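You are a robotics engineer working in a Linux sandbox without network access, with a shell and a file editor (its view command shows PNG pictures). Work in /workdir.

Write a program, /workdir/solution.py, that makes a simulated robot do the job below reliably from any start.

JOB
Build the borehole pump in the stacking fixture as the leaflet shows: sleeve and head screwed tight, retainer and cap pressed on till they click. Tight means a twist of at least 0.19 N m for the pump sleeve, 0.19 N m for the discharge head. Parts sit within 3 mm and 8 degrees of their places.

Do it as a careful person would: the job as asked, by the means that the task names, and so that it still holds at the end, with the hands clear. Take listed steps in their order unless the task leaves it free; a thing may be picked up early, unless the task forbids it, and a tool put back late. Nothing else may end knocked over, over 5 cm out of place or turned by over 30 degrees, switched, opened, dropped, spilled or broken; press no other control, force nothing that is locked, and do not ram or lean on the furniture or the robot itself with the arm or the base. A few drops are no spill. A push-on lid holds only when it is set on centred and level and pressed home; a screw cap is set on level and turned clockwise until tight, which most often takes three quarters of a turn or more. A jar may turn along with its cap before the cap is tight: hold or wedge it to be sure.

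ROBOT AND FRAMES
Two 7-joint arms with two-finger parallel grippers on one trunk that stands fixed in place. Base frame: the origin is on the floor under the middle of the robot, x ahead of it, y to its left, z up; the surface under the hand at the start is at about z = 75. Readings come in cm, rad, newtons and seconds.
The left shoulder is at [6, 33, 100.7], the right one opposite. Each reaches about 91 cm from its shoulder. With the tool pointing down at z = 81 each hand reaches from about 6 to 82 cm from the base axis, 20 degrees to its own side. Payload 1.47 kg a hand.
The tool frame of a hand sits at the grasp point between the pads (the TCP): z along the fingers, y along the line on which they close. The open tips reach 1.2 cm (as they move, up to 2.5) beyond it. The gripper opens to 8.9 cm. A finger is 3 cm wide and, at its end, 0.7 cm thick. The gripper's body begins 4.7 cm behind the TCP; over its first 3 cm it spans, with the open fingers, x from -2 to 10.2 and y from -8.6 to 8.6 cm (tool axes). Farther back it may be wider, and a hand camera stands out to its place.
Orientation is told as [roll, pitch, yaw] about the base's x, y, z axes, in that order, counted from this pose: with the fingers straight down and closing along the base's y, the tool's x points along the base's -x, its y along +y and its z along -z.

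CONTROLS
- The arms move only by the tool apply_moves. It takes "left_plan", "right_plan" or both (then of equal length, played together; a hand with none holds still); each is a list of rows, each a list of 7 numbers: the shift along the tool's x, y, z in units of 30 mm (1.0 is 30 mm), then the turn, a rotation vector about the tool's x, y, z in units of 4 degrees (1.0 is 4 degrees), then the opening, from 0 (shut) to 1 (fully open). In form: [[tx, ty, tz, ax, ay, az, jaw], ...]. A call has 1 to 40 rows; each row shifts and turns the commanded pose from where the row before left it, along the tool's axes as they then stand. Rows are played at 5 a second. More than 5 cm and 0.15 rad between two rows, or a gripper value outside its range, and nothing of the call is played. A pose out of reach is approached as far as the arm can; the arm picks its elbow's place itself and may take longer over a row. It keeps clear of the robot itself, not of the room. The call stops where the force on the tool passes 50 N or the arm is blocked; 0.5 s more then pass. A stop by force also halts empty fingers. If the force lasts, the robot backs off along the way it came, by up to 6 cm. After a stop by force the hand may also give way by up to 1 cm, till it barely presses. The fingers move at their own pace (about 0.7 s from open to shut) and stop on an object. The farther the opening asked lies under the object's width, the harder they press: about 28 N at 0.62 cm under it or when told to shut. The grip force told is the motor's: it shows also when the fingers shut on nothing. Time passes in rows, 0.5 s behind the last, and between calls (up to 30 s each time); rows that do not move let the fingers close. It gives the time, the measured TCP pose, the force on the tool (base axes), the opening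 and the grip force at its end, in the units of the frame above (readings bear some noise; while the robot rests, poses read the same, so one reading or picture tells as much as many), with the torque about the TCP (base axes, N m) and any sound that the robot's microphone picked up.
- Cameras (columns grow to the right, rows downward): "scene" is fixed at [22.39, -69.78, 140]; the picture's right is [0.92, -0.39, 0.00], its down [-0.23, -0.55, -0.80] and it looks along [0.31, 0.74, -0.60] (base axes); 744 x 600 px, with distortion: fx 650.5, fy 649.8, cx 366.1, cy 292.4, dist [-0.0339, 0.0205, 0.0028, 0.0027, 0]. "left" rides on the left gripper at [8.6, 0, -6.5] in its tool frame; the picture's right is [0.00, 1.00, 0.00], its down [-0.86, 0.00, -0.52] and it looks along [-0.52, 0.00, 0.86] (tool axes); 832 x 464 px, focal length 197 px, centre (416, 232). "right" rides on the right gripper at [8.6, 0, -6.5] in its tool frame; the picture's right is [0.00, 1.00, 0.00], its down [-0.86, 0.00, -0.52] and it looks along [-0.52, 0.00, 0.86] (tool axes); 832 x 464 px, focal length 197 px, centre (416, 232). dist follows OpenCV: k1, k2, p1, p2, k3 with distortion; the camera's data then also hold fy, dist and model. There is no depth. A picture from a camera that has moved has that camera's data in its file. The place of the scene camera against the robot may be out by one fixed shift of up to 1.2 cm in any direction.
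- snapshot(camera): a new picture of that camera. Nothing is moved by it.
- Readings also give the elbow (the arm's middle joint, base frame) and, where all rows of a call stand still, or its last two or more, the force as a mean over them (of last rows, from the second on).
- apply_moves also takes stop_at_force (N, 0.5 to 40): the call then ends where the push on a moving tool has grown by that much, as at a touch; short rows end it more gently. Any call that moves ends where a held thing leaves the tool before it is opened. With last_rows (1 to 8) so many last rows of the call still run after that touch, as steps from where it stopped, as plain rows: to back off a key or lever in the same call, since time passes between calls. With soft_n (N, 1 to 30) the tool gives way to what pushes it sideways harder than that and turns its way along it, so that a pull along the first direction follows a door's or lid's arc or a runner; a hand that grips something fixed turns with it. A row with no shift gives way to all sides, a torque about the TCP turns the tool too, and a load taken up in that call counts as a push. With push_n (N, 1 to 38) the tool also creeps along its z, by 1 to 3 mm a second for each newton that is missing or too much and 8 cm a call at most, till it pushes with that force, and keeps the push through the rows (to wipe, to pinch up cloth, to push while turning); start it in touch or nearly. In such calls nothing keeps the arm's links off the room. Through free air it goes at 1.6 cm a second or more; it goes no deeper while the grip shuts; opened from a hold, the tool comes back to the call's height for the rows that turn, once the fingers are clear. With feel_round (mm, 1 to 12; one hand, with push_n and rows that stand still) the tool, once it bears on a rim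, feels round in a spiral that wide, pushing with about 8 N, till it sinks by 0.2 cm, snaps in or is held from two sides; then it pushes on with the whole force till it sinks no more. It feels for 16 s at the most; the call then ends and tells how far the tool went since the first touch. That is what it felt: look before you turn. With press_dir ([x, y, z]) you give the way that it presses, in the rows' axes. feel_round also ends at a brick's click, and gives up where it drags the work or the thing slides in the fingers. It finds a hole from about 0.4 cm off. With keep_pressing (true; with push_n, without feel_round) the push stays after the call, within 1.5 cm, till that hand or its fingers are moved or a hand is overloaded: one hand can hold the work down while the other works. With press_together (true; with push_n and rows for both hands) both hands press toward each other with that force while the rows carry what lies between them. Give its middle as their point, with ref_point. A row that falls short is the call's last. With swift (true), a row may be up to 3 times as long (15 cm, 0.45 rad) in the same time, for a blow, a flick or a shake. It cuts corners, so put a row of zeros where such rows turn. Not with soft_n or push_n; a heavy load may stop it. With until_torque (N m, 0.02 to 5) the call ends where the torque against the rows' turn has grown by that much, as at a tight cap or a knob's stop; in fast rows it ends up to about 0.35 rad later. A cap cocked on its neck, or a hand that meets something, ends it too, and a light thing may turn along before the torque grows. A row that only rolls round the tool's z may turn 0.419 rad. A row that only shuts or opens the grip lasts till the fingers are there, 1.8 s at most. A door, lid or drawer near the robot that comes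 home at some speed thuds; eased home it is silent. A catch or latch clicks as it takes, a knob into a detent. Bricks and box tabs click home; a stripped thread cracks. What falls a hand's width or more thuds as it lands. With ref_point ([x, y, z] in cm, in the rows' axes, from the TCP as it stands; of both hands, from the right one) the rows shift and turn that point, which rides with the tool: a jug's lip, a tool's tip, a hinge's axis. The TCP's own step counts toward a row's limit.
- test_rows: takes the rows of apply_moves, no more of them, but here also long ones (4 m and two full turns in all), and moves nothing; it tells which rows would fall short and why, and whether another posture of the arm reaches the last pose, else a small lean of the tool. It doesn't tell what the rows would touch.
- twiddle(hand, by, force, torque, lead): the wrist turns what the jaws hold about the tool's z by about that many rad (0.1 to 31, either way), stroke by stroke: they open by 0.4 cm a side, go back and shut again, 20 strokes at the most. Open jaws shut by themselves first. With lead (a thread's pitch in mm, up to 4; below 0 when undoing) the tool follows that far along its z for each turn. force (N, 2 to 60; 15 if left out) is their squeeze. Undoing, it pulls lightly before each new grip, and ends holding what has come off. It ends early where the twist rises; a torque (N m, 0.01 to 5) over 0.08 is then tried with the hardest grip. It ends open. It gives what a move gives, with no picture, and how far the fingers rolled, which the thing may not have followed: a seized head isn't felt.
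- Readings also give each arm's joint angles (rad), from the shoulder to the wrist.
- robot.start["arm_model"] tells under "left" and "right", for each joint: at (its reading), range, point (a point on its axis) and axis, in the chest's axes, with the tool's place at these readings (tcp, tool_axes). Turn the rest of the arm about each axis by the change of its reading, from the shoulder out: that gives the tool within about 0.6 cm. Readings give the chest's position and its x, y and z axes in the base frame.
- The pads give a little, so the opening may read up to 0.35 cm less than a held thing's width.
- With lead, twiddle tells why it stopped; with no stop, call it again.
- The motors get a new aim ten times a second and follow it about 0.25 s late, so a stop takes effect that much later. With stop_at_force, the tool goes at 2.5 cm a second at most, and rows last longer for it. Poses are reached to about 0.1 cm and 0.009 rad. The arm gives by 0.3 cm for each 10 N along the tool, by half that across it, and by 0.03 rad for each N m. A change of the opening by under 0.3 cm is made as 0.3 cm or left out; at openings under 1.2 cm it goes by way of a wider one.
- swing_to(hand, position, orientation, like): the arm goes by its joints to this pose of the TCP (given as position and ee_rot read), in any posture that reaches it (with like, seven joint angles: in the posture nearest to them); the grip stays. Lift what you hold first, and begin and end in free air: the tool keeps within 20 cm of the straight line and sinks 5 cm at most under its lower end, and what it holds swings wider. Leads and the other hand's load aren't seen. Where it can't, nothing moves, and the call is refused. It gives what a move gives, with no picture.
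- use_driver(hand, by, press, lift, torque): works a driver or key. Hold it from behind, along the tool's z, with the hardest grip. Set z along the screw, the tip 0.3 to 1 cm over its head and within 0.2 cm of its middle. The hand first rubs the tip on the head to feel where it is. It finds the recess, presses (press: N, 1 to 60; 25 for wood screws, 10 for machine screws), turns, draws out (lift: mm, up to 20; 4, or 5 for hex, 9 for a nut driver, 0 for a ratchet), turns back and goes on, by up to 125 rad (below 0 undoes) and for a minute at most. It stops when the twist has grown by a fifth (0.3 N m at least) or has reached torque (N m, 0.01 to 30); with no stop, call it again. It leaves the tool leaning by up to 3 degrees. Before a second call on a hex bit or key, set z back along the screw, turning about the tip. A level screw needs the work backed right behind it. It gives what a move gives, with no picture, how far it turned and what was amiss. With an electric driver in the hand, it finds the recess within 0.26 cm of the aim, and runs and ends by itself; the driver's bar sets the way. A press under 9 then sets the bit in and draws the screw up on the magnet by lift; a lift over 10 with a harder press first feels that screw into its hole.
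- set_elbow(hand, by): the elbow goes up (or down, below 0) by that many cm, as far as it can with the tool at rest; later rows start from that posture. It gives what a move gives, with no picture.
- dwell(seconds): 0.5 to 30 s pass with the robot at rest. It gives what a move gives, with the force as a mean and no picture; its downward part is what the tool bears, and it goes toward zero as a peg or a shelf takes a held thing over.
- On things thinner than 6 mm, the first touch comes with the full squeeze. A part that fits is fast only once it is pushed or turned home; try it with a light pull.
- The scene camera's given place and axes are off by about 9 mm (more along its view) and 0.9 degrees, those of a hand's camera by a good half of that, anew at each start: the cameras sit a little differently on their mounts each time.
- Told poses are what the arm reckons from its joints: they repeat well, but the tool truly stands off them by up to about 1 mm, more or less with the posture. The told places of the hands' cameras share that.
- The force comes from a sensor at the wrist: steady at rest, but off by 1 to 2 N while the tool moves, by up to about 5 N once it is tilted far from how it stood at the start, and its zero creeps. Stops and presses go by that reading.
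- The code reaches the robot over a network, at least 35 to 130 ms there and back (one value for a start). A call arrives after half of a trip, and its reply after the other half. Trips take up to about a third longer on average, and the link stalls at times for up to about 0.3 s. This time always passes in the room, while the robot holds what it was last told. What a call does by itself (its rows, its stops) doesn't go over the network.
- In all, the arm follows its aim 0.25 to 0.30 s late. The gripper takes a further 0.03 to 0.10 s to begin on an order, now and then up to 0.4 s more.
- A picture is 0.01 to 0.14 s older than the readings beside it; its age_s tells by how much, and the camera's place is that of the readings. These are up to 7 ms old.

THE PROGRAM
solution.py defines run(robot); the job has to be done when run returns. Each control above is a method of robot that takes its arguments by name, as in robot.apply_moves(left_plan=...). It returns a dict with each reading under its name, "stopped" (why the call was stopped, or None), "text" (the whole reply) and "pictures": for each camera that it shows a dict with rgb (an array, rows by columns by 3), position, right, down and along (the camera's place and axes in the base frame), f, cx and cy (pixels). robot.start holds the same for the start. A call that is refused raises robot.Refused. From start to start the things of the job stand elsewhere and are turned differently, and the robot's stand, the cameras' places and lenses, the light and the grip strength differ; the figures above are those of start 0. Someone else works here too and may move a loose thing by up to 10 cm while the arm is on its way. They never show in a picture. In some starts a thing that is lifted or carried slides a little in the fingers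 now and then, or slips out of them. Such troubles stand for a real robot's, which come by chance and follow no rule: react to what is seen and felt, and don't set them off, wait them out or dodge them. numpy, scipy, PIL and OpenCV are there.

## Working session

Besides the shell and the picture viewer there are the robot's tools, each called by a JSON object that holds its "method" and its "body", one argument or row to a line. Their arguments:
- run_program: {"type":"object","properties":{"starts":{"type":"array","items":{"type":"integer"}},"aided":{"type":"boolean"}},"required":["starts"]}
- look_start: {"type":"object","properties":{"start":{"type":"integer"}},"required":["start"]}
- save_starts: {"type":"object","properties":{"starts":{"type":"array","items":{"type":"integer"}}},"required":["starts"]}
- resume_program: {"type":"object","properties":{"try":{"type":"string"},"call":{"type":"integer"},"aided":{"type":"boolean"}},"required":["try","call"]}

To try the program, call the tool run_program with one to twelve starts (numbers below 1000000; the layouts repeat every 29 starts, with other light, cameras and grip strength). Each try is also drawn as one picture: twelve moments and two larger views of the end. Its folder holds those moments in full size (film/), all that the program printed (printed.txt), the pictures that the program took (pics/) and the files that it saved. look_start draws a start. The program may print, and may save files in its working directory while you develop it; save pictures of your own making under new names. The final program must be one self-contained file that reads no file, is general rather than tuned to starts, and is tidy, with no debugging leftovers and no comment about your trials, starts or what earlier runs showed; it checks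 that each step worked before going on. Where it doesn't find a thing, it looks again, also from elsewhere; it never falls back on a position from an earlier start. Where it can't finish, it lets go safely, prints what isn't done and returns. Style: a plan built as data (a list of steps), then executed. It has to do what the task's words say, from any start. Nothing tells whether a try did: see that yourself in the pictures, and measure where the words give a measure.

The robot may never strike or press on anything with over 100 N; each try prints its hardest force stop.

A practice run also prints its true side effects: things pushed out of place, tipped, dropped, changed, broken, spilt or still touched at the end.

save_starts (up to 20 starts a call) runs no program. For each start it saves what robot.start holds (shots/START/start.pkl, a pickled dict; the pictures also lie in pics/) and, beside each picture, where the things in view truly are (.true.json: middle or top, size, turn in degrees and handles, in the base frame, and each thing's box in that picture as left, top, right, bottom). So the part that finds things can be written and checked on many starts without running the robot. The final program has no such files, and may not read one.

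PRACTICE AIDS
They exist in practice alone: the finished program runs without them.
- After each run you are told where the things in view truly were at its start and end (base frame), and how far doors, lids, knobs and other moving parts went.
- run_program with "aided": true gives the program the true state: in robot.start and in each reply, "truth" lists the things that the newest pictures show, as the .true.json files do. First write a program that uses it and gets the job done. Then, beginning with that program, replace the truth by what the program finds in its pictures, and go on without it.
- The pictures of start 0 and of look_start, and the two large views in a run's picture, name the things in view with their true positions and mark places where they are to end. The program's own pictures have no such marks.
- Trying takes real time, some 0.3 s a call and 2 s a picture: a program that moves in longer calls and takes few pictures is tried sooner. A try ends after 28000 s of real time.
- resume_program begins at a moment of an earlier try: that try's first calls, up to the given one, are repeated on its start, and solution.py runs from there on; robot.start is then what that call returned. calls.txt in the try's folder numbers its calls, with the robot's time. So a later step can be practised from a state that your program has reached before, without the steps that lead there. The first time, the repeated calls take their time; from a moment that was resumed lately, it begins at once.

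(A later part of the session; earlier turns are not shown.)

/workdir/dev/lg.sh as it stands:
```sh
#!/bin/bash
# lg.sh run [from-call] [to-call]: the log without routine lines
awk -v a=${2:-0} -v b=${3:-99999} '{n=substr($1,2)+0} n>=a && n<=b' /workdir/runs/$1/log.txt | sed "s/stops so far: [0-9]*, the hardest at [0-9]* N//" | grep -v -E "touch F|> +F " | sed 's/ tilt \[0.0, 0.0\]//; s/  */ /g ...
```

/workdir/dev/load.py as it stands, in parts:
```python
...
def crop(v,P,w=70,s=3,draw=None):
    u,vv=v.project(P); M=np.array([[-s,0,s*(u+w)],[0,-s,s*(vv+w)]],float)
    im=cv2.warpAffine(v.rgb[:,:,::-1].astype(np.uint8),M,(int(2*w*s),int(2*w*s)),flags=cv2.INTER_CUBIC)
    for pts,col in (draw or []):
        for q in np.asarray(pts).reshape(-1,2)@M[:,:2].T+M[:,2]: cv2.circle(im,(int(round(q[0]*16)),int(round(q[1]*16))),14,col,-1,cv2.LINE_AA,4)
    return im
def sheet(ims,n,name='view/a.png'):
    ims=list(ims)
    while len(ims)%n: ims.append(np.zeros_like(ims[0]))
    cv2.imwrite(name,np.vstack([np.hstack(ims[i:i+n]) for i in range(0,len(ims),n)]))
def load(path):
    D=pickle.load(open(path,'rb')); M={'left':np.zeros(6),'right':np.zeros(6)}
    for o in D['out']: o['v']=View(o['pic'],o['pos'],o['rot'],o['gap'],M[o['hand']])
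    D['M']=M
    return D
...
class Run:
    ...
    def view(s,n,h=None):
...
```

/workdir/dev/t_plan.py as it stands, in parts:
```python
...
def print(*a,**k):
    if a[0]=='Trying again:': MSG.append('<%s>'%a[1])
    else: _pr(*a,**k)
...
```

{"method": "run_program", "body": {
  "starts": [33,36,38,39,47,48,54,56,57,45],
  "aided": true
}}

```text
start 33: the program ran to its end; ended at 975 s after 418 calls; force stops 0; side effects: none; picture: runs/022_start33/film.png
truly, at the start (base frame, cm): intake housing middle [62.2, -4.7, 77.8], turned 1.0 degrees; pump shaft middle [62.8, 31.9, 82.5], turned -83.0 degrees; stage impeller middle [54.6, 42.2, 76.2], turned 90.0 degrees; stage diffuser middle [46.2, -23.3, 76.2], turned -58.0 degrees; stage impeller middle [73.9, 35.0, 76.2], turned -7.0 degrees; stage diffuser middle [68.0, -18.0, 76.2], turned -67.0 degrees; stage impeller middle [41.6, 32.7, 76.2], turned 95.0 degrees; stage diffuser middle [71.3, 14.0, 76.2], turned 95.0 degrees; stage impeller middle [43.4, 49.8, 76.2], turned -56.0 degrees; stage diffuser middle [43.0, 1.0, 76.2], turned 95.0 degrees; top bearing middle [46.8, 13.8, 75.8], turned -125.0 degrees; valve poppet middle [58.7, -34.6, 76.8], turned -130.0 degrees; pump sleeve middle [60.0, 20.5, 77.7], turned 7.0 degrees; discharge head middle [49.0, -9.3, 77.5], turned 76.0 degrees; valve retainer middle [55.8, -18.3, 75.9], turned 56.0 degrees; outlet cap middle [87.1, -18.5, 75.6], turned 128.0 degrees
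truly, at the end (base frame, cm): intake housing middle [63.0, 10.0, 78.8], turned 31.0 degrees; valve poppet middle [63.0, 10.1, 96.5], turned -98.0 degrees; pump sleeve middle [63.0, 10.0, 87.3], turned -167.0 degrees; discharge head middle [63.0, 10.0, 95.0], turned 106.0 degrees; valve retainer middle [63.0, 10.0, 97.8], turned 86.0 degrees; outlet cap middle [63.0, 10.0, 98.4], turned 110.0 degrees; shaft block middle [62.8, 31.9, 76.2], turned -83.0 degrees
Trying again: the sleeve is not where it was seen
The pump is built.

start 36: the program ran to its end; ended at 900 s after 382 calls; force stops 0; side effects: none; picture: runs/022_start36/film.png
truly, at the start (base frame, cm): intake housing middle [32.7, -4.6, 77.8], turned 148.0 degrees; pump shaft middle [51.9, 15.7, 82.5], turned -103.0 degrees; stage impeller middle [35.6, 17.1, 76.2], turned 146.0 degrees; stage diffuser middle [33.1, -14.3, 76.2], turned -178.0 degrees; stage impeller middle [28.0, 2.9, 76.2], turned 180.0 degrees; stage diffuser middle [28.9, -21.0, 76.2], turned 95.0 degrees; stage impeller middle [28.0, 11.8, 76.2], turned 120.0 degrees; stage diffuser middle [24.5, -9.7, 76.2], turned -9.0 degrees; stage impeller middle [40.4, 31.8, 76.2], turned 14.0 degrees; stage diffuser middle [54.1, -43.7, 76.2], turned -120.0 degrees; top bearing middle [32.7, 33.6, 75.8], turned 110.0 degrees; valve poppet middle [32.0, -39.7, 76.8], turned 66.0 degrees; pump sleeve middle [50.1, -8.7, 77.7], turned 118.0 degrees; discharge head middle [46.4, -17.5, 77.5], turned -91.0 degrees; valve retainer middle [53.0, -33.0, 75.9], turned -154.0 degrees; outlet cap middle [30.6, -30.2, 75.6], turned 54.0 degrees
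truly, at the end (base frame, cm): intake housing middle [43.0, 0.0, 78.8], turned 151.0 degrees; pump shaft middle [43.0, 0.0, 85.9], turned -163.0 degrees; stage impeller middle [43.0, 0.0, 90.0], turned 136.0 degrees; stage diffuser middle [43.0, 0.0, 87.6], turned -161.0 degrees; stage diffuser middle [43.0, -0.1, 90.0], turned 113.0 degrees; stage diffuser middle [43.1, 0.0, 85.2], turned 22.0 degrees; stage diffuser middle [43.0, 0.0, 82.8], turned 1.0 degrees; top bearing middle [43.0, 0.0, 92.0], turned -53.0 degrees; valve poppet middle [43.0, 0.0, 96.5], turned -126.0 degrees; pump sleeve middle [43.0, 0.0, 87.3], turned -43.0 degrees; discharge head middle [43.0, 0.0, 95.0], turned -69.0 degrees; valve retainer middle [43.0, 0.0, 97.8], turned -108.0 degrees; outlet cap middle [43.0, 0.0, 98.4], turned -173.0 degrees
The pump is built.

start 38: the program ran to its end; ended at 928 s after 390 calls; force stops 0; side effects: none; picture: runs/022_start38/film.png
truly, at the start (base frame, cm): intake housing middle [29.4, 2.2, 77.8], turned -107.0 degrees; pump shaft middle [55.4, 13.4, 82.5], turned -86.0 degrees; stage impeller middle [64.6, 20.7, 76.2], turned 9.0 degrees; stage diffuser middle [40.6, 10.9, 76.2], turned 40.0 degrees; stage impeller middle [36.9, 22.0, 76.2], turned 148.0 degrees; stage diffuser middle [55.9, -36.4, 76.2], turned -135.0 degrees; stage impeller middle [27.3, 27.5, 76.2], turned 11.0 degrees; stage diffuser middle [30.0, -15.5, 76.2], turned 164.0 degrees; stage impeller middle [41.4, 37.8, 76.2], turned -157.0 degrees; stage diffuser middle [57.9, -3.4, 76.2], turned 91.0 degrees; top bearing middle [31.7, 13.1, 75.8], turned 169.0 degrees; valve poppet middle [53.9, -18.7, 76.8], turned 49.0 degrees; pump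 sleeve middle [39.5, -2.5, 77.7], turned 97.0 degrees; discharge head middle [45.0, -14.7, 77.5], turned 76.0 degrees; valve retainer middle [31.9, -26.0, 75.9], turned 23.0 degrees; outlet cap middle [43.6, -33.0, 75.6], turned 0.0 degrees
truly, at the end (base frame, cm): intake housing middle [48.0, 0.0, 78.8], turned -149.0 degrees; valve poppet middle [48.0, 0.1, 96.5], turned 79.0 degrees; pump sleeve middle [48.0, 0.0, 87.3], turned 10.0 degrees; discharge head middle [48.0, 0.0, 95.0], turned 100.0 degrees; valve retainer middle [48.0, 0.0, 97.8], turned 37.0 degrees; outlet cap middle [48.0, 0.0, 98.4], turned 44.0 degrees
Trying again: the shaft does not come to rest on its seat
Trying again: the shaft slipped out of the fingers
The pump is built.

start 39: the program ran to its end; ended at 945 s after 406 calls; force stops 0; side effects: none; picture: runs/022_start39/film.png
truly, at the start (base frame, cm): intake housing middle [34.4, 32.2, 77.8], turned 156.0 degrees; pump shaft middle [47.5, 28.3, 82.5], turned -130.0 degrees; stage impeller middle [24.3, 31.1, 76.2], turned 22.0 degrees; stage diffuser middle [48.8, -31.4, 76.2], turned -156.0 degrees; stage impeller middle [21.8, 50.7, 76.2], turned -98.0 degrees; stage diffuser middle [40.5, 2.0, 76.2], turned -59.0 degrees; stage impeller middle [30.2, 41.0, 76.2], turned 80.0 degrees; stage diffuser middle [31.3, 22.6, 76.2], turned -2.0 degrees; stage impeller middle [42.4, 61.6, 76.2], turned 25.0 degrees; stage diffuser middle [30.3, -19.2, 76.2], turned 56.0 degrees; top bearing middle [45.1, 47.1, 75.8], turned 116.0 degrees; valve poppet middle [27.8, 11.8, 76.8], turned -104.0 degrees; pump sleeve middle [26.4, -4.6, 77.7], turned -71.0 degrees; discharge head middle [40.9, -16.1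, 77.5], turned 90.0 degrees; valve retainer middle [52.0, 0.7, 75.9], turned -107.0 degrees; outlet cap middle [49.3, -16.3, 75.6], turned -20.0 degrees
truly, at the end (base frame, cm): intake housing middle [43.0, 15.0, 78.8], turned -89.0 degrees; pump shaft middle [43.0, 15.1, 85.9], turned -149.0 degrees; stage diffuser middle [42.9, 15.0, 85.2], turned -111.0 degrees; stage diffuser middle [43.0, 15.0, 87.6], turned -58.0 degrees; stage diffuser middle [43.0, 15.1, 82.8], turned -122.0 degrees; stage diffuser middle [42.9, 15.1, 90.0], turned 176.0 degrees; top bearing middle [43.0, 15.1, 92.0], turned 71.0 degrees; valve poppet middle [43.0, 15.1, 96.5], turned -122.0 degrees; pump sleeve middle [43.0, 15.0, 87.3], turned 167.0 degrees; discharge head middle [43.0, 15.0, 95.0], turned 105.0 degrees; valve retainer middle [43.0, 15.0, 97.8], turned -92.0 degrees; outlet cap middle [43.0, 15.0, 98.4], turned 11.0 degrees; shaft block middle [47.5, 28.3, 76.2], turned -130.0 degrees
The pump is built.

start 47: the program ran to its end; ended at 940 s after 432 calls; force stops 0; side effects: none; picture: runs/022_start47/film.png
truly, at the start (base frame, cm): intake housing middle [36.7, 33.8, 77.8], turned 47.0 degrees; pump shaft middle [55.0, 14.9, 82.5], turned -90.0 degrees; stage impeller middle [39.1, 20.6, 76.2], turned 56.0 degrees; stage diffuser middle [42.4, -16.3, 76.2], turned 133.0 degrees; stage impeller middle [48.9, 38.9, 76.2], turned -36.0 degrees; stage diffuser middle [59.1, -35.4, 76.2], turned 162.0 degrees; stage impeller middle [30.8, 24.6, 76.2], turned -168.0 degrees; stage diffuser middle [28.8, 6.4, 76.2], turned 154.0 degrees; stage impeller middle [46.3, 14.9, 76.2], turned 117.0 degrees; stage diffuser middle [30.3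, -30.9, 76.2], turned -44.0 degrees; top bearing middle [56.1, 28.3, 75.8], turned -60.0 degrees; valve poppet middle [29.0, -10.7, 76.8], turned -91.0 degrees; pump sleeve middle [41.9, -41.2, 77.7], turned -90.0 degrees; discharge head middle [49.4, -24.3, 77.5], turned 7.0 degrees; valve retainer middle [49.6, -13.4, 75.9], turned -79.0 degrees; outlet cap middle [37.9, 6.9, 75.6], turned -155.0 degrees
truly, at the end (base frame, cm): intake housing middle [48.0, 0.0, 78.8], turned 31.0 degrees; pump shaft middle [48.0, 0.0, 85.9], turned -141.0 degrees; stage diffuser middle [48.0, 0.1, 85.2], turned -140.0 degrees; stage diffuser middle [48.1, 0.1, 87.6], turned -152.0 degrees; stage impeller middle [48.0, 0.1, 90.0], turned 161.0 degrees; stage diffuser middle [48.0, 0.0, 82.8], turned 80.0 degrees; stage diffuser middle [48.0, 0.0, 90.0], turned 142.0 degrees; top bearing middle [48.0, 0.0, 92.0], turned -104.0 degrees; valve poppet middle [48.0, 0.0, 96.5], turned -91.0 degrees; pump sleeve middle [48.0, 0.0, 87.3], turned 169.0 degrees; discharge head middle [48.0, 0.0, 95.0], turned 34.0 degrees; valve retainer middle [48.0, 0.0, 97.8], turned -64.0 degrees; outlet cap middle [48.0, 0.0, 98.4], turned -139.0 degrees
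The pump is built.

start 48: the program ran to its end; ended at 857 s after 373 calls; force stops 0; side effects: none; picture: runs/022_start48/film.png
truly, at the start (base frame, cm): intake housing middle [42.7, 37.2, 77.8], turned 133.0 degrees; pump shaft middle [64.0, 17.8, 82.5], turned -74.0 degrees; stage impeller middle [49.0, 28.6, 76.2], turned 122.0 degrees; stage diffuser middle [45.1, 0.8, 76.2], turned 40.0 degrees; stage impeller middle [44.9, 16.5, 76.2], turned 177.0 degrees; stage diffuser middle [61.7, -7.9, 76.2], turned -78.0 degrees; stage impeller middle [43.8, 9.3, 76.2], turned 37.0 degrees; stage diffuser middle [59.3, -33.1, 76.2], turned -79.0 degrees; stage impeller middle [57.1, 34.3, 76.2], turned 143.0 degrees; stage diffuser middle [54.0, -24.0, 76.2], turned -81.0 degrees; top bearing middle [71.0, 33.3, 75.8], turned 101.0 degrees; valve poppet middle [43.8, -18.2, 76.8], turned -4.0 degrees; pump sleeve middle [73.4, -22.7, 77.7], turned 151.0 degrees; discharge head middle [48.1, -34.5, 77.5], turned -9.0 degrees; valve retainer middle [46.7, -6.9, 75.9], turned -47.0 degrees; outlet cap middle [38.3, -32.8, 75.6], turned -161.0 degrees
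truly, at the end (base frame, cm): intake housing middle [58.0, 5.1, 78.8], turned 90.0 degrees; pump shaft middle [58.0, 5.1, 85.9], turned -92.0 degrees; stage diffuser middle [58.1, 5.1, 82.8], turned 54.0 degrees; stage diffuser middle [58.0, 5.1, 90.0], turned -81.0 degrees; stage impeller middle [58.0, 5.1, 90.0], turned 28.0 degrees; stage diffuser middle [58.0, 5.1, 87.6], turned -51.0 degrees; stage diffuser middle [58.0, 5.1, 85.2], turned -51.0 degrees; top bearing middle [58.0, 5.1, 92.0], turned 69.0 degrees; valve poppet middle [58.1, 5.1, 96.5], turned 10.0 degrees; pump sleeve middle [58.0, 5.1, 87.3], turned -36.0 degrees; discharge head middle [58.0, 5.1, 95.0], turned 21.0 degrees; valve retainer middle [58.0, 5.1, 97.8], turned -49.0 degrees; outlet cap middle [58.0, 5.1, 98.4], turned -131.0 degrees
Trying again: the impeller has been moved
The pump is built.

start 54: the program ran to its end; ended at 1008 s after 440 calls; force stops 0; side effects: none; picture: runs/022_start54/film.png
truly, at the start (base frame, cm): intake housing middle [30.6, 23.1, 77.8], turned 118.0 degrees; pump shaft middle [44.9, 30.2, 82.5], turned -74.0 degrees; stage impeller middle [44.5, 38.6, 76.2], turned -32.0 degrees; stage diffuser middle [27.6, -29.8, 76.2], turned 52.0 degrees; stage impeller middle [23.7, 32.4, 76.2], turned -17.0 degrees; stage diffuser middle [32.6, 0.9, 76.2], turned -16.0 degrees; stage impeller middle [30.3, 43.4, 76.2], turned 159.0 degrees; stage diffuser middle [24.2, 7.8, 76.2], turned -161.0 degrees; stage impeller middle [30.3, 33.7, 76.2], turned -87.0 degrees; stage diffuser middle [33.6, 12.1, 76.2], turned 49.0 degrees; top bearing middle [54.5, 43.7, 75.8], turned 11.0 degrees; valve poppet middle [49.9, -16.7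, 76.8], turned -168.0 degrees; pump sleeve middle [42.7, -30.8, 77.7], turned -46.0 degrees; discharge head middle [42.1, -5.6, 77.5], turned 76.0 degrees; valve retainer middle [41.9, -16.1, 75.9], turned -163.0 degrees; outlet cap middle [31.2, -10.0, 75.6], turned -134.0 degrees
truly, at the end (base frame, cm): intake housing middle [43.0, 10.0, 78.8], turned 91.0 degrees; pump sleeve middle [43.0, 10.0, 87.3], turned 103.0 degrees; discharge head middle [43.0, 10.0, 95.0], turned 82.0 degrees; valve retainer middle [43.0, 10.0, 97.8], turned -147.0 degrees; outlet cap middle [43.0, 10.0, 98.4], turned -135.0 degrees; shaft block middle [44.9, 30.2, 76.2], turned -74.0 degrees
Trying again: the impeller has been moved
Trying again: the impeller slipped out of the fingers
The pump is built.

start 56: the program ran to its end; ended at 997 s after 429 calls; force stops 0; side effects: none; picture: runs/022_start56/film.png
truly, at the start (base frame, cm): intake housing middle [72.5, 38.0, 77.8], turned 87.0 degrees; pump shaft middle [70.6, 27.5, 82.5], turned -87.0 degrees; stage impeller middle [61.6, 21.1, 76.2], turned 40.0 degrees; stage diffuser middle [52.1, -7.8, 76.2], turned -179.0 degrees; stage impeller middle [59.9, 31.8, 76.2], turned 138.0 degrees; stage diffuser middle [46.7, 9.5, 76.2], turned -106.0 degrees; stage impeller middle [48.0, 18.5, 76.2], turned -98.0 degrees; stage diffuser middle [50.7, 30.0, 76.2], turned 70.0 degrees; stage impeller middle [54.5, 9.0, 76.2], turned -113.0 degrees; stage diffuser middle [45.1, -0.1, 76.2], turned -138.0 degrees; top bearing middle [71.2, 51.8, 75.8], turned 127.0 degrees; valve poppet middle [54.0, -0.3, 76.8], turned -32.0 degrees; pump sleeve middle [68.4, -11.2, 77.7], turned 121.0 degrees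; discharge head middle [64.7, -30.2, 77.5], turned 180.0 degrees; valve retainer middle [73.7, -23.6, 75.9], turned 2.0 degrees; outlet cap middle [47.2, -14.9, 75.6], turned -154.0 degrees
truly, at the end (base frame, cm): intake housing middle [63.0, 10.0, 78.8], turned 91.0 degrees; valve poppet middle [63.1, 10.0, 96.5], turned -12.0 degrees; pump sleeve middle [63.0, 10.0, 87.3], turned -136.0 degrees; discharge head middle [63.0, 10.0, 95.0], turned -136.0 degrees; valve retainer middle [63.0, 10.0, 97.8], turned 39.0 degrees; outlet cap middle [63.0, 10.0, 98.4], turned -124.0 degrees; shaft block middle [70.6, 27.5, 76.2], turned -87.0 degrees
The pump is built.

start 57: the program ran to its end; ended at 1217 s after 519 calls; force stops 0; side effects: none; picture: runs/022_start57/film.png
truly, at the start (base frame, cm): intake housing middle [43.1, 10.2, 77.8], turned -125.0 degrees; pump shaft middle [56.4, 17.3, 82.5], turned -104.0 degrees; stage impeller middle [52.7, 27.0, 76.2], turned -98.0 degrees; stage diffuser middle [36.1, -15.5, 76.2], turned 55.0 degrees; stage impeller middle [33.9, 7.6, 76.2], turned -114.0 degrees; stage diffuser middle [33.3, -37.3, 76.2], turned 145.0 degrees; stage impeller middle [33.2, 27.0, 76.2], turned -32.0 degrees; stage diffuser middle [44.4, -9.6, 76.2], turned 120.0 degrees; stage impeller middle [63.4, 33.6, 76.2], turned -45.0 degrees; stage diffuser middle [51.4, -42.7, 76.2], turned 17.0 degrees; top bearing middle [32.7, 16.1, 75.8], turned 65.0 degrees; valve poppet middle [43.1, -36.3, 76.8], turned 118.0 degrees; pump sleeve middle [57.7, -24.0, 77.7], turned -98.0 degrees; discharge head middle [47.7, -20.3, 77.5], turned -100.0 degrees; valve retainer middle [50.3, -31.7, 75.9], turned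 -71.0 degrees; outlet cap middle [32.4, -24.5, 75.6], turned 93.0 degrees
truly, at the end (base frame, cm): intake housing middle [53.0, 0.0, 78.8], turned -88.0 degrees; pump sleeve middle [53.0, 0.0, 87.3], turned 20.0 degrees; discharge head middle [53.0, 0.0, 95.0], turned -82.0 degrees; outlet cap middle [53.0, 0.0, 98.4], turned 94.0 degrees
Trying again: the housing is not where it was seen
Trying again: the shaft does not come to rest on its seat
Trying again: the shaft is not where it was seen
Trying again: the shaft slipped out of the fingers
Trying again: the impeller slipped out of the fingers
Trying again: the cap slipped out of the fingers
The pump is built.

start 45: the program ran to its end; ended at 953 s after 421 calls; force stops 0; side effects: none; picture: runs/022_start45/film.png
truly, at the start (base frame, cm): intake housing middle [27.2, 27.2, 77.8], turned -88.0 degrees; pump shaft middle [48.2, 16.4, 82.5], turned -128.0 degrees; stage impeller middle [53.7, 30.5, 76.2], turned -168.0 degrees; stage diffuser middle [52.5, -33.8, 76.2], turned 8.0 degrees; stage impeller middle [39.6, 16.4, 76.2], turned 78.0 degrees; stage diffuser middle [50.1, -16.9, 76.2], turned 6.0 degrees; stage impeller middle [30.2, -5.1, 76.2], turned 163.0 degrees; stage diffuser middle [45.6, -25.4, 76.2], turned 55.0 degrees; stage impeller middle [37.9, 44.6, 76.2], turned -178.0 degrees; stage diffuser middle [33.6, -23.8, 76.2], turned -141.0 degrees; top bearing middle [35.4, 27.7, 75.8], turned -135.0 degrees; valve poppet middle [40.2, -46.8, 76.8], turned 177.0 degrees; pump sleeve middle [30.4, 5.4, 77.7], turned -29.0 degrees; discharge head middle [33.2, -41.9, 77.5], turned -151.0 degrees; valve retainer middle [37.6, -11.9, 75.9], turned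 -155.0 degrees; outlet cap middle [29.3, -12.2, 75.6], turned 145.0 degrees
truly, at the end (base frame, cm): intake housing middle [43.0, 0.0, 78.8], turned -149.0 degrees; pump shaft middle [43.0, 0.1, 85.9], turned -164.0 degrees; stage diffuser middle [43.0, 0.1, 90.0], turned -82.0 degrees; top bearing middle [43.0, 0.0, 92.0], turned -89.0 degrees; pump sleeve middle [43.0, 0.0, 87.3], turned 46.0 degrees; discharge head middle [43.0, 0.0, 95.0], turned -55.0 degrees; valve retainer middle [43.0, 0.0, 97.8], turned -142.0 degrees; outlet cap middle [43.0, 0.0, 98.4], turned 145.0 degrees
Trying again: the fingers met something on their way down to the diffuser
Trying again: the head slipped out of the fingers
The pump is built.
```

```bash
cd /workdir; for s in 38 57; do echo "=== $s"; W=165 dev/lg.sh 022_start$s | sed -n '/BUILT housing/,/BUILT shaft/p' | grep -v "suspects" | head -75; done
```

```text
=== 38
[60 140s] BUILT housing
[60 140s] choose left shaft [55.4, 13.3, 75.6] tilt 0 yaw 60 spin 165 lean 0.00 lower 0.0
[63 149s] fit shaft r7 sup 0.85 at [55.37, 13.3, 75.6] d [0.01, 0.02, -0.0] tilt [0.2, -0.0]
[66 153s] fit shaft r4 sup 0.70 at [55.37, 13.35, 75.6] d [0.01, 0.05, -0.0] tilt [-0.3, -0.1]
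[67 154s] closed gap 1.00 joints [0.1, 0.3, 0.3, 1.9, -0.1, 0.9, 0.2]
[70 158s] fit shaft r3 sup 0.65 at [45.61, 2.16, 82.96] d [0.14, -0.25, -0.06] tilt [-0.9, 0.8]
[70 158s] fit shaft r3 sup 0.67 at [45.56, 2.23, 82.48] d [0.09, -0.18, -0.09] tilt [-0.6, 0.4]
[70 158s] fit shaft r14 sup 0.78 at [45.66, 2.11, 82.03] d [0.2, -0.3, -0.99] tilt [-3.5, 3.3]
[70 158s] fit housing r4 sup 0.77 at [48.07, -0.11, 75.97] d [0.08, -0.02, -0.03]
[70 158s] mouth-axis [0.08, -0.02, 6.6] joints [0.2, 0.1, 0.4, 1.9, -0.1, 1.1, -0.1]
[75 170s] lowered to 2.57 off axis [-0.01, 0.14] F [-0.7, 0.4, -0.3] gap 1.00
[76 170s] fit shaft r3 sup 0.65 at [47.91, 0.04, 77.57] d [-0.07, -0.01, 0.0] tilt [0.0, -0.5]
[76 170s] fit shaft r3 sup 0.67 at [48.02, -0.08, 77.14] d [0.03, -0.14, 0.02] tilt [-0.5, 0.1]
[76 170s] fit shaft r14 sup 0.60 at [47.22, 0.72, 77.75] d [-0.76, 0.67, 0.18] tilt [1.6, -2.1]
[76 170s] height 2.57
[78 173s] PRINT Trying again: the shaft does not come to rest on its seat
[79 177s] <apply_moves> stopped in row 12 (left hand): the held thing left the tool F [0.1, -0.4, 0.3] T [0.06, 0.02, -0.01]
[79 177s] PRINT Trying again: the shaft slipped out of the fingers
[81 180s] forget shaft [50.9, 28.1, 79.0] tilt 0 yaw -101 dropped True
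[81 180s] recover -> False
[87 197s] examine n2 shaft [53.5, 27.5, 74.8] tilt 92 yaw -3 sup 0.75
[87 197s] choose left shaft [53.5, 27.5, 74.8] tilt 92 yaw -3 spin 180 lean -1.30 lower 0.0
[89 204s] fit shaft r7 sup 0.71 at [46.5, 27.77, 75.85] d [-0.15, 0.02, 0.0] tilt [57.2, -2.5]
[89 204s] fit shaft r7 sup 0.43 at [46.55, 27.98, 75.85] d [-0.17, -0.46, 0.0] tilt [56.9, -6.6]
[89 204s] fit shaft r7 sup 0.46 at [46.55, 27.62, 75.85] d [-0.11, 0.56, 0.0] tilt [57.2, 1.3]
[92 209s] fit shaft r4 sup 0.79 at [46.34, 27.78, 75.85] d [-0.16, 0.01, 0.0] tilt [57.2, -2.6]
[92 209s] fit shaft r4 sup 0.49 at [45.99, 27.95, 75.85] d [-0.58, -0.5, 0.0] tilt [56.9, -6.2]
[92 209s] fit shaft r4 sup 0.38 at [46.79, 27.12, 75.85] d [0.28, 0.03, 0.0] tilt [57.1, 3.7]
[93 211s] closed gap 1.16 joints [0.0, 0.6, 0.1, 1.7, -0.0, 1.1, 0.1]
[96 217s] fit shaft r3 sup 0.71 at [46.1, 3.03, 83.22] d [-0.01, 0.03, 0.1] tilt [0.1, -0.1]
[96 217s] fit shaft r3 sup 0.70 at [46.17, 2.88, 82.75] d [0.06, -0.12, 0.08] tilt [-0.2, 0.4]
[96 217s] fit shaft r14 sup 0.82 at [46.02, 3.08, 83.65] d [-0.09, 0.08, 0.53] tilt [-0.6, 1.0]
[96 217s] fit housing r4 sup 1.00 at [47.99, -0.1, 76.0] d [0.0, -0.01, 0.0]
[96 217s] mouth-axis [0.0, -0.01, 6.6] joints [0.6, -0.1, -0.2, 2.7, 2.3, 0.8, -2.7]
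[100 227s] lowered to 3.78 off axis [0.01, -0.03] F [0.7, 0.4, 0.2] gap 1.16
[103 231s] fit shaft r5 sup 0.81 at [47.91, 0.13, 79.02] d [-0.08, 0.22, 0.02] tilt [-0.0, -0.5]
[103 231s] BUILT shaft
=== 57
[54 118s] BUILT housing
[54 118s] choose left shaft [56.5, 17.4, 75.6] tilt 1 yaw 159 spin 165 lean 0.00 lower 0.0
[56 122s] fit shaft r7 sup 0.84 at [56.45, 17.32, 75.6] d [-0.13, -0.03, -0.0] tilt [0.2, 0.1]
[59 126s] fit shaft r4 sup 0.90 at [56.46, 17.34, 75.6] d [0.01, 0.02, -0.0] tilt [-0.2, -0.0]
[63 131s] closed gap 1.01 joints [-0.1, 0.3, 0.5, 1.9, -0.2, 0.9, 0.5]
[66 135s] fit shaft r3 sup 0.54 at [49.74, 2.01, 83.18] d [-0.2, 0.19, 0.01] tilt [0.8, -0.5]
[66 135s] fit shaft r3 sup 0.52 at [50.14, 1.75, 82.62] d [0.2, -0.07, -0.1] tilt [-0.6, 0.3]
[66 135s] fit shaft r14 sup 0.70 at [50.2, 1.73, 81.96] d [0.25, -0.08, -1.21] tilt [-5.8, 3.5]
[66 135s] fit housing r4 sup 0.83 at [53.13, 0.1, 75.93] d [0.07, 0.04, -0.07]
[66 135s] mouth-axis [0.07, 0.04, 6.6] joints [0.1, 0.3, 0.6, 1.8, -0.2, 1.1, 0.2]
[71 147s] lowered to 2.64 off axis [-0.07, 0.1] F [-1.2, 0.7, -0.1] gap 1.01
[72 147s] fit shaft r3 sup 0.34 at [53.1, 0.24, 77.55] d [0.11, 0.08, -0.09] tilt [0.4, -0.3]
[72 147s] fit shaft r3 sup 0.32 at [53.08, 0.3, 77.28] d [0.08, 0.14, 0.09] tilt [-0.2, 0.0]
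[72 147s] fit shaft r14 sup 0.38 at [52.02, 0.74, 77.82] d [-0.98, 0.58, 0.18] tilt [3.5, -1.9]
[72 147s] height 2.55
[74 150s] PRINT Trying again: the shaft does not come to rest on its seat
[76 153s] fit shaft r3 sup 0.10 at [43.89, 19.87, 79.18] d [-0.05, -0.1, 0.07] tilt [0.0, 0.2]
[76 153s] fit shaft r3 sup 0.09 at [43.87, 19.88, 78.75] d [-0.08, -0.09, 0.09] tilt [0.1, 0.2]
[76 153s] fit shaft r14 sup 0.11 at [43.3, 20.06, 79.25] d [-0.65, 0.08, 0.14] tilt [1.3, -0.1]
[78 157s] bench touch at 1.20 True
[80 160s] SET DOWN shaft [44.2, 19.9, 75.0] tilt 0 yaw 0
[80 160s] choose left shaft [44.2, 19.9, 75.0] tilt 0 yaw 0 spin 60 lean 0.00 lower 0.0
[82 162s] fit shaft r3 sup 0.30 at [44.12, 20.19, 75.0] d [-0.08, 0.26, 0.0]
[82 162s] forget shaft [44.2, 19.9, 75.0] tilt 0 yaw 0 dropped False
[82 162s] search ['shaft'] -> []
[82 162s] fit shaft r7 sup 0.34 at [44.58, 19.99, 75.0] d [0.38, 0.05, 0.0]
[82 162s] forget shaft [44.2, 19.9, 75.0] tilt 0 yaw 0 dropped False
[82 162s] search ['shaft'] -> []
[82 162s] PRINT Trying again: the shaft is not where it was seen
[84 166s] search ['shaft'] -> []
[86 170s] search ['shaft'] -> []
[88 174s] search ['shaft'] -> []
[90 176s] search ['shaft'] -> []
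[92 179s] search ['shaft'] -> []
[95 186s] search ['shaft'] -> []
[97 190s] search ['shaft'] -> []
[99 193s] search ['shaft'] -> []
[101 196s] search ['shaft'] -> []
[106 236s] examine n2 shaft [46.3, 20.0, 75.0] tilt 92 yaw -15 sup 0.82
[106 236s] choose left shaft [46.3, 20.0, 75.0] tilt 92 yaw -15 spin 180 lean -1.30 lower 0.0
[108 242s] fit shaft r7 sup 0.46 at [39.54, 21.77, 75.99] d [-0.05, -0.01, 0.0] tilt [55.3, -14.7]
[108 242s] fit shaft r7 sup 0.37 at [39.74, 21.98, 75.99] d [-0.07, -0.46, 0.0] tilt [53.6, -20.3]
[108 242s] fit shaft r7 sup 0.43 at [39.65, 21.56, 75.99] d [0.2, 0.45, 0.0] tilt [56.2, -10.8]
[111 247s] fit shaft r4 sup 0.63 at [39.53, 21.79, 75.99] d [-0.01, 0.01, 0.0] tilt [55.3, -14.7]
[111 247s] fit shaft r4 sup 0.43 at [39.42, 21.93, 75.99] d [-0.33, -0.5, 0.0] tilt [54.3, -18.2]
[111 247s] fit shaft r4 sup 0.28 at [39.17, 21.32, 75.99] d [-0.23, 0.22, 0.0] tilt [56.4, -9.6]
[112 249s] closed gap 1.07 joints [-0.2, 0.5, 0.5, 2.0, -0.3, 1.0, 0.2]
[113 250s] <apply_moves> stopped in row 3 (left hand): the held thing left the tool F [-0.5, 0.2, 0.2] T [-0.03, -0.11, -0.01]
[113 250s] PRINT Trying again: the shaft slipped out of the fingers
[116 254s] fit shaft r6 sup 0.43 at [39.51, 21.72, 75.99] d [-0.02, -0.06, 0.0] tilt [55.3, -14.7]
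[116 254s] forget shaft [46.2, 20.1, 77.0] tilt 92 yaw -15 dropped True
[116 254s] recover -> False
[122 272s] examine n2 shaft [46.2, 20.1, 75.0] tilt 92 yaw -14 sup 0.85
[122 272s] choose left shaft [46.2, 20.1, 75.0] tilt 92 yaw -14 spin 180 lean -1.30 lower 0.0
[124 279s] fit shaft r7 sup 0.47 at [39.58, 21.83, 75.99] d [0.03, 0.05, 0.0] tilt [55.5, -14.2]
[124 279s] fit shaft r7 sup 0.36 at [39.72, 21.92, 75.99] d [-0.02, -0.52, 0.0] tilt [54.0, -19.1]
[124 279s] fit shaft r7 sup 0.43 at [39.62, 21.53, 75.99] d [0.21, 0.43, 0.0] tilt [56.4, -9.6]
[127 283s] fit shaft r4 sup 0.64 at [39.55, 21.73, 75.99] d [-0.03, -0.1, 0.0] tilt [55.6, -13.6]
[127 283s] fit shaft r4 sup 0.25 at [40.02, 22.23, 75.99] d [0.24, -0.26, 0.0] tilt [53.9, -19.3]
[127 283s] fit shaft r4 sup 0.41 at [39.33, 21.75, 75.99] d [-0.1, 0.6, 0.0] tilt [56.2, -10.9]
[128 285s] closed gap 1.15 joints [-0.1, 0.5, 0.4, 2.0, -0.2, 1.0, 0.2]
[131 292s] fit shaft r3 sup 0.76 at [49.93, 1.0, 83.16] d [0.1, 0.01, -0.03] tilt [-0.7, 0.5]
[131 292s] fit shaft r3 sup 0.84 at [49.98, 0.98, 82.89] d [0.14, -0.0, 0.15] tilt [0.0, 0.3]
[131 292s] fit shaft r14 sup 0.76 at [49.93, 1.0, 83.19] d [0.1, 0.01, -0.0] tilt [-0.8, 0.5]
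[131 292s] fit housing r4 sup 0.60 at [53.14, 0.03, 76.0] d [0.07, -0.03, 0.0]
[131 292s] mouth-axis [0.07, -0.03, 6.6] joints [-1.0, -1.0, 1.8, 2.7, 0.3, -0.7, 1.0]
[135 301s] lowered to 4.13 off axis [0.14, -0.07] F [-0.9, -0.6, 0.4] gap 1.15
[138 304s] fit shaft r5 sup 0.70 at [52.98, -0.11, 78.97] d [-0.09, -0.17, -0.03] tilt [0.2, 1.0]
[138 304s] BUILT shaft
```

```bash
cd /workdir && cat > /tmp/a.py <<'E'
exec(open('dev/load.py').read())
ims=[]
for name,a,b in (('022_start38',65,82),('022_start57',58,82)):
    r=Run(name)
    for n in range(a,b):
        nm,kw,q=r.R[n]
        if isinstance(q,str): continue
        t=[t for t in q.get('truth',[]) if 'pump shaft' in t['name']]
        print(n,nm,len(kw.get('left_plan',[])),q.get('left_position'),q.get('left_finger_gap'),q.get('left_finger_force'),q.get('left_force'),[(x['centre'],x.get('tilt'),x['yaw']) for x in t])
        if nm=='snapshot' and len(ims)%4<4:
            v=r.view(n); ims.append(crop(v,v.tool_pos+v.tool_rot[:,2]*6,70,2.5))
sheet(ims,4)
E
python3 /tmp/a.py
```

```text
65 apply_moves 13 [55.36, 13.3, 87.54] 3.08 0.0 [0.2, -0.5, 0.0] [([55.4, 13.4, 82.5], 0, -86.0)]
66 snapshot 0 None None None None [([55.4, 13.4, 82.5], 0, -86.0)]
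67 apply_moves 2 [55.36, 13.31, 87.58] 1.0 28.7 [0.5, -0.1, 0.5] [([55.3, 13.4, 82.5], 0, -73.0)]
68 apply_moves 4 [55.43, 13.31, 90.56] 1.0 28.0 [0.3, -0.5, -1.2] [([55.4, 13.3, 83.7], 0, -75.0)]
69 apply_moves 8 [45.48, 2.31, 95.0] 1.0 28.3 [0.2, -0.2, -1.0] [([45.5, 2.4, 88.1], 0, -105.0)]
70 snapshot 0 None None None None [([45.5, 2.4, 88.1], 0, -105.0)]
71 apply_moves 3 [48.08, -0.09, 95.1] 1.0 27.6 [-0.4, 0.3, 0.1] [([47.2, 0.9, 88.4], 15, -106.0)]
72 apply_moves 3 [48.09, -0.04, 93.94] 1.0 27.5 [-0.1, -0.2, -0.9] [([47.0, 1.1, 87.3], 18, -106.0)]
73 apply_moves 2 [48.08, -0.25, 94.21] 1.0 28.4 [0.1, -0.2, -1.1] [([47.0, 0.9, 87.5], 18, -106.0)]
74 apply_moves 2 [48.22, -0.08, 94.08] 1.0 28.1 [-0.1, -0.5, -1.0] [([47.1, 1.1, 87.4], 18, -106.0)]
75 apply_moves 32 [48.02, -0.03, 89.61] 1.0 28.2 [-0.7, 0.4, -0.3] [([46.5, 1.6, 83.2], 26, -107.0)]
76 snapshot 0 None None None None [([46.5, 1.6, 83.2], 26, -107.0)]
77 apply_moves 1 [48.18, -0.18, 89.69] 1.0 27.5 [-0.7, 1.1, -0.4] [([46.6, 1.5, 83.3], 27, -108.0)]
78 apply_moves 6 [48.2, -0.24, 95.24] 1.0 27.3 [0.4, -0.3, -1.3] [([46.6, 1.4, 88.9], 27, -108.0)]
79 apply_moves 12 [50.95, 28.2, 91.08] 0.0 22.7 [0.1, -0.4, 0.3] [([53.5, 27.4, 75.7], 92, -98.0)]
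80 apply_moves 2 [50.95, 28.21, 91.08] 2.8 0.0 [0.1, -0.2, 0.1] [([53.5, 27.5, 75.7], 92, -97.0)]
81 apply_moves 5 [50.93, 28.2, 96.84] 2.8 0.1 [-0.1, -0.1, 0.2] [([53.5, 27.5, 75.7], 92, -97.0)]
58 apply_moves 13 [56.42, 17.35, 87.63] 3.0 0.0 [-0.1, 0.2, 0.0] [([56.4, 17.3, 82.5], 0, -104.0)]
59 snapshot 0 None None None None [([56.4, 17.3, 82.5], 0, -104.0)]
60 apply_moves 2 [56.43, 17.35, 87.66] 1.15 27.9 [-0.2, 0.0, 0.2] [([56.4, 17.3, 82.5], 0, -104.0)]
61 apply_moves 2 [56.43, 17.35, 87.66] 2.04 0.1 [0.0, 0.2, 0.2] [([56.4, 17.3, 82.5], 0, -104.0)]
62 apply_moves 3 [56.45, 17.39, 87.64] 2.04 0.2 [-0.1, 0.2, -0.1] [([56.4, 17.3, 82.5], 0, -104.0)]
63 apply_moves 2 [56.44, 17.39, 87.64] 1.01 28.2 [-0.2, 0.1, 0.2] [([56.3, 17.4, 82.5], 0, -117.0)]
64 apply_moves 4 [56.41, 17.41, 90.68] 1.01 27.9 [-0.4, 0.1, -1.3] [([56.3, 17.4, 83.3], 0, -115.0)]
65 apply_moves 8 [50.03, 1.8, 95.21] 1.01 27.5 [-0.5, -0.1, -1.2] [([49.8, 1.9, 87.8], 1, -150.0)]
66 snapshot 0 None None None None [([49.8, 1.9, 87.8], 1, -150.0)]
67 apply_moves 3 [53.17, 0.02, 95.17] 1.01 27.2 [-0.5, 0.3, -0.8] [([51.8, 0.8, 87.9], 16, -149.0)]
68 apply_moves 3 [53.13, 0.05, 94.01] 1.01 28.1 [-0.4, -0.1, -1.1] [([51.6, 0.9, 86.8], 18, -149.0)]
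69 apply_moves 2 [53.33, -0.04, 94.23] 1.01 27.5 [-0.8, 0.3, -1.3] [([51.8, 0.8, 87.1], 19, -148.0)]
70 apply_moves 2 [53.35, 0.08, 94.06] 1.01 28.1 [-0.4, -0.1, -1.0] [([51.8, 0.9, 86.9], 19, -148.0)]
71 apply_moves 32 [53.15, 0.06, 89.67] 1.01 28.4 [-1.2, 0.7, -0.1] [([51.0, 1.3, 82.8], 27, -147.0)]
72 snapshot 0 None None None None [([51.0, 1.3, 82.8], 27, -147.0)]
73 apply_moves 1 [53.19, -0.16, 89.65] 1.01 28.4 [-0.8, 1.0, -0.8] [([51.0, 1.2, 82.8], 28, -147.0)]
74 apply_moves 6 [53.22, -0.16, 95.25] 1.01 28.1 [0.0, 0.3, -1.8] [([51.0, 1.1, 88.4], 28, -147.0)]
75 apply_moves 10 [44.01, 19.86, 91.23] 1.01 27.9 [-0.3, 0.0, -1.0] [([41.6, 20.5, 84.3], 28, -132.0)]
76 snapshot 0 None None None None [([41.6, 20.5, 84.3], 28, -132.0)]
77 apply_moves 5 [44.22, 19.92, 88.31] 1.01 28.1 [1.1, -0.3, 3.1] [([41.8, 20.6, 81.4], 28, -132.0)]
78 apply_moves 15 [44.31, 19.9, 88.26] 1.01 28.3 [0.4, -0.1, 0.5] [([41.8, 20.6, 81.4], 29, -132.0)]
79 apply_moves 2 [44.1, 19.97, 88.19] 2.65 0.1 [-0.5, -0.1, 0.1] [([46.1, 20.0, 75.7], 92, -101.0)]
80 apply_moves 5 [44.14, 20.0, 92.91] 2.65 0.1 [-0.2, -0.3, 0.2] [([46.1, 20.0, 75.7], 92, -101.0)]
81 apply_moves 4 [44.18, 20.0, 92.91] 3.04 0.0 [-0.1, 0.0, 0.2] [([46.1, 20.0, 75.7], 92, -101.0)]
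```

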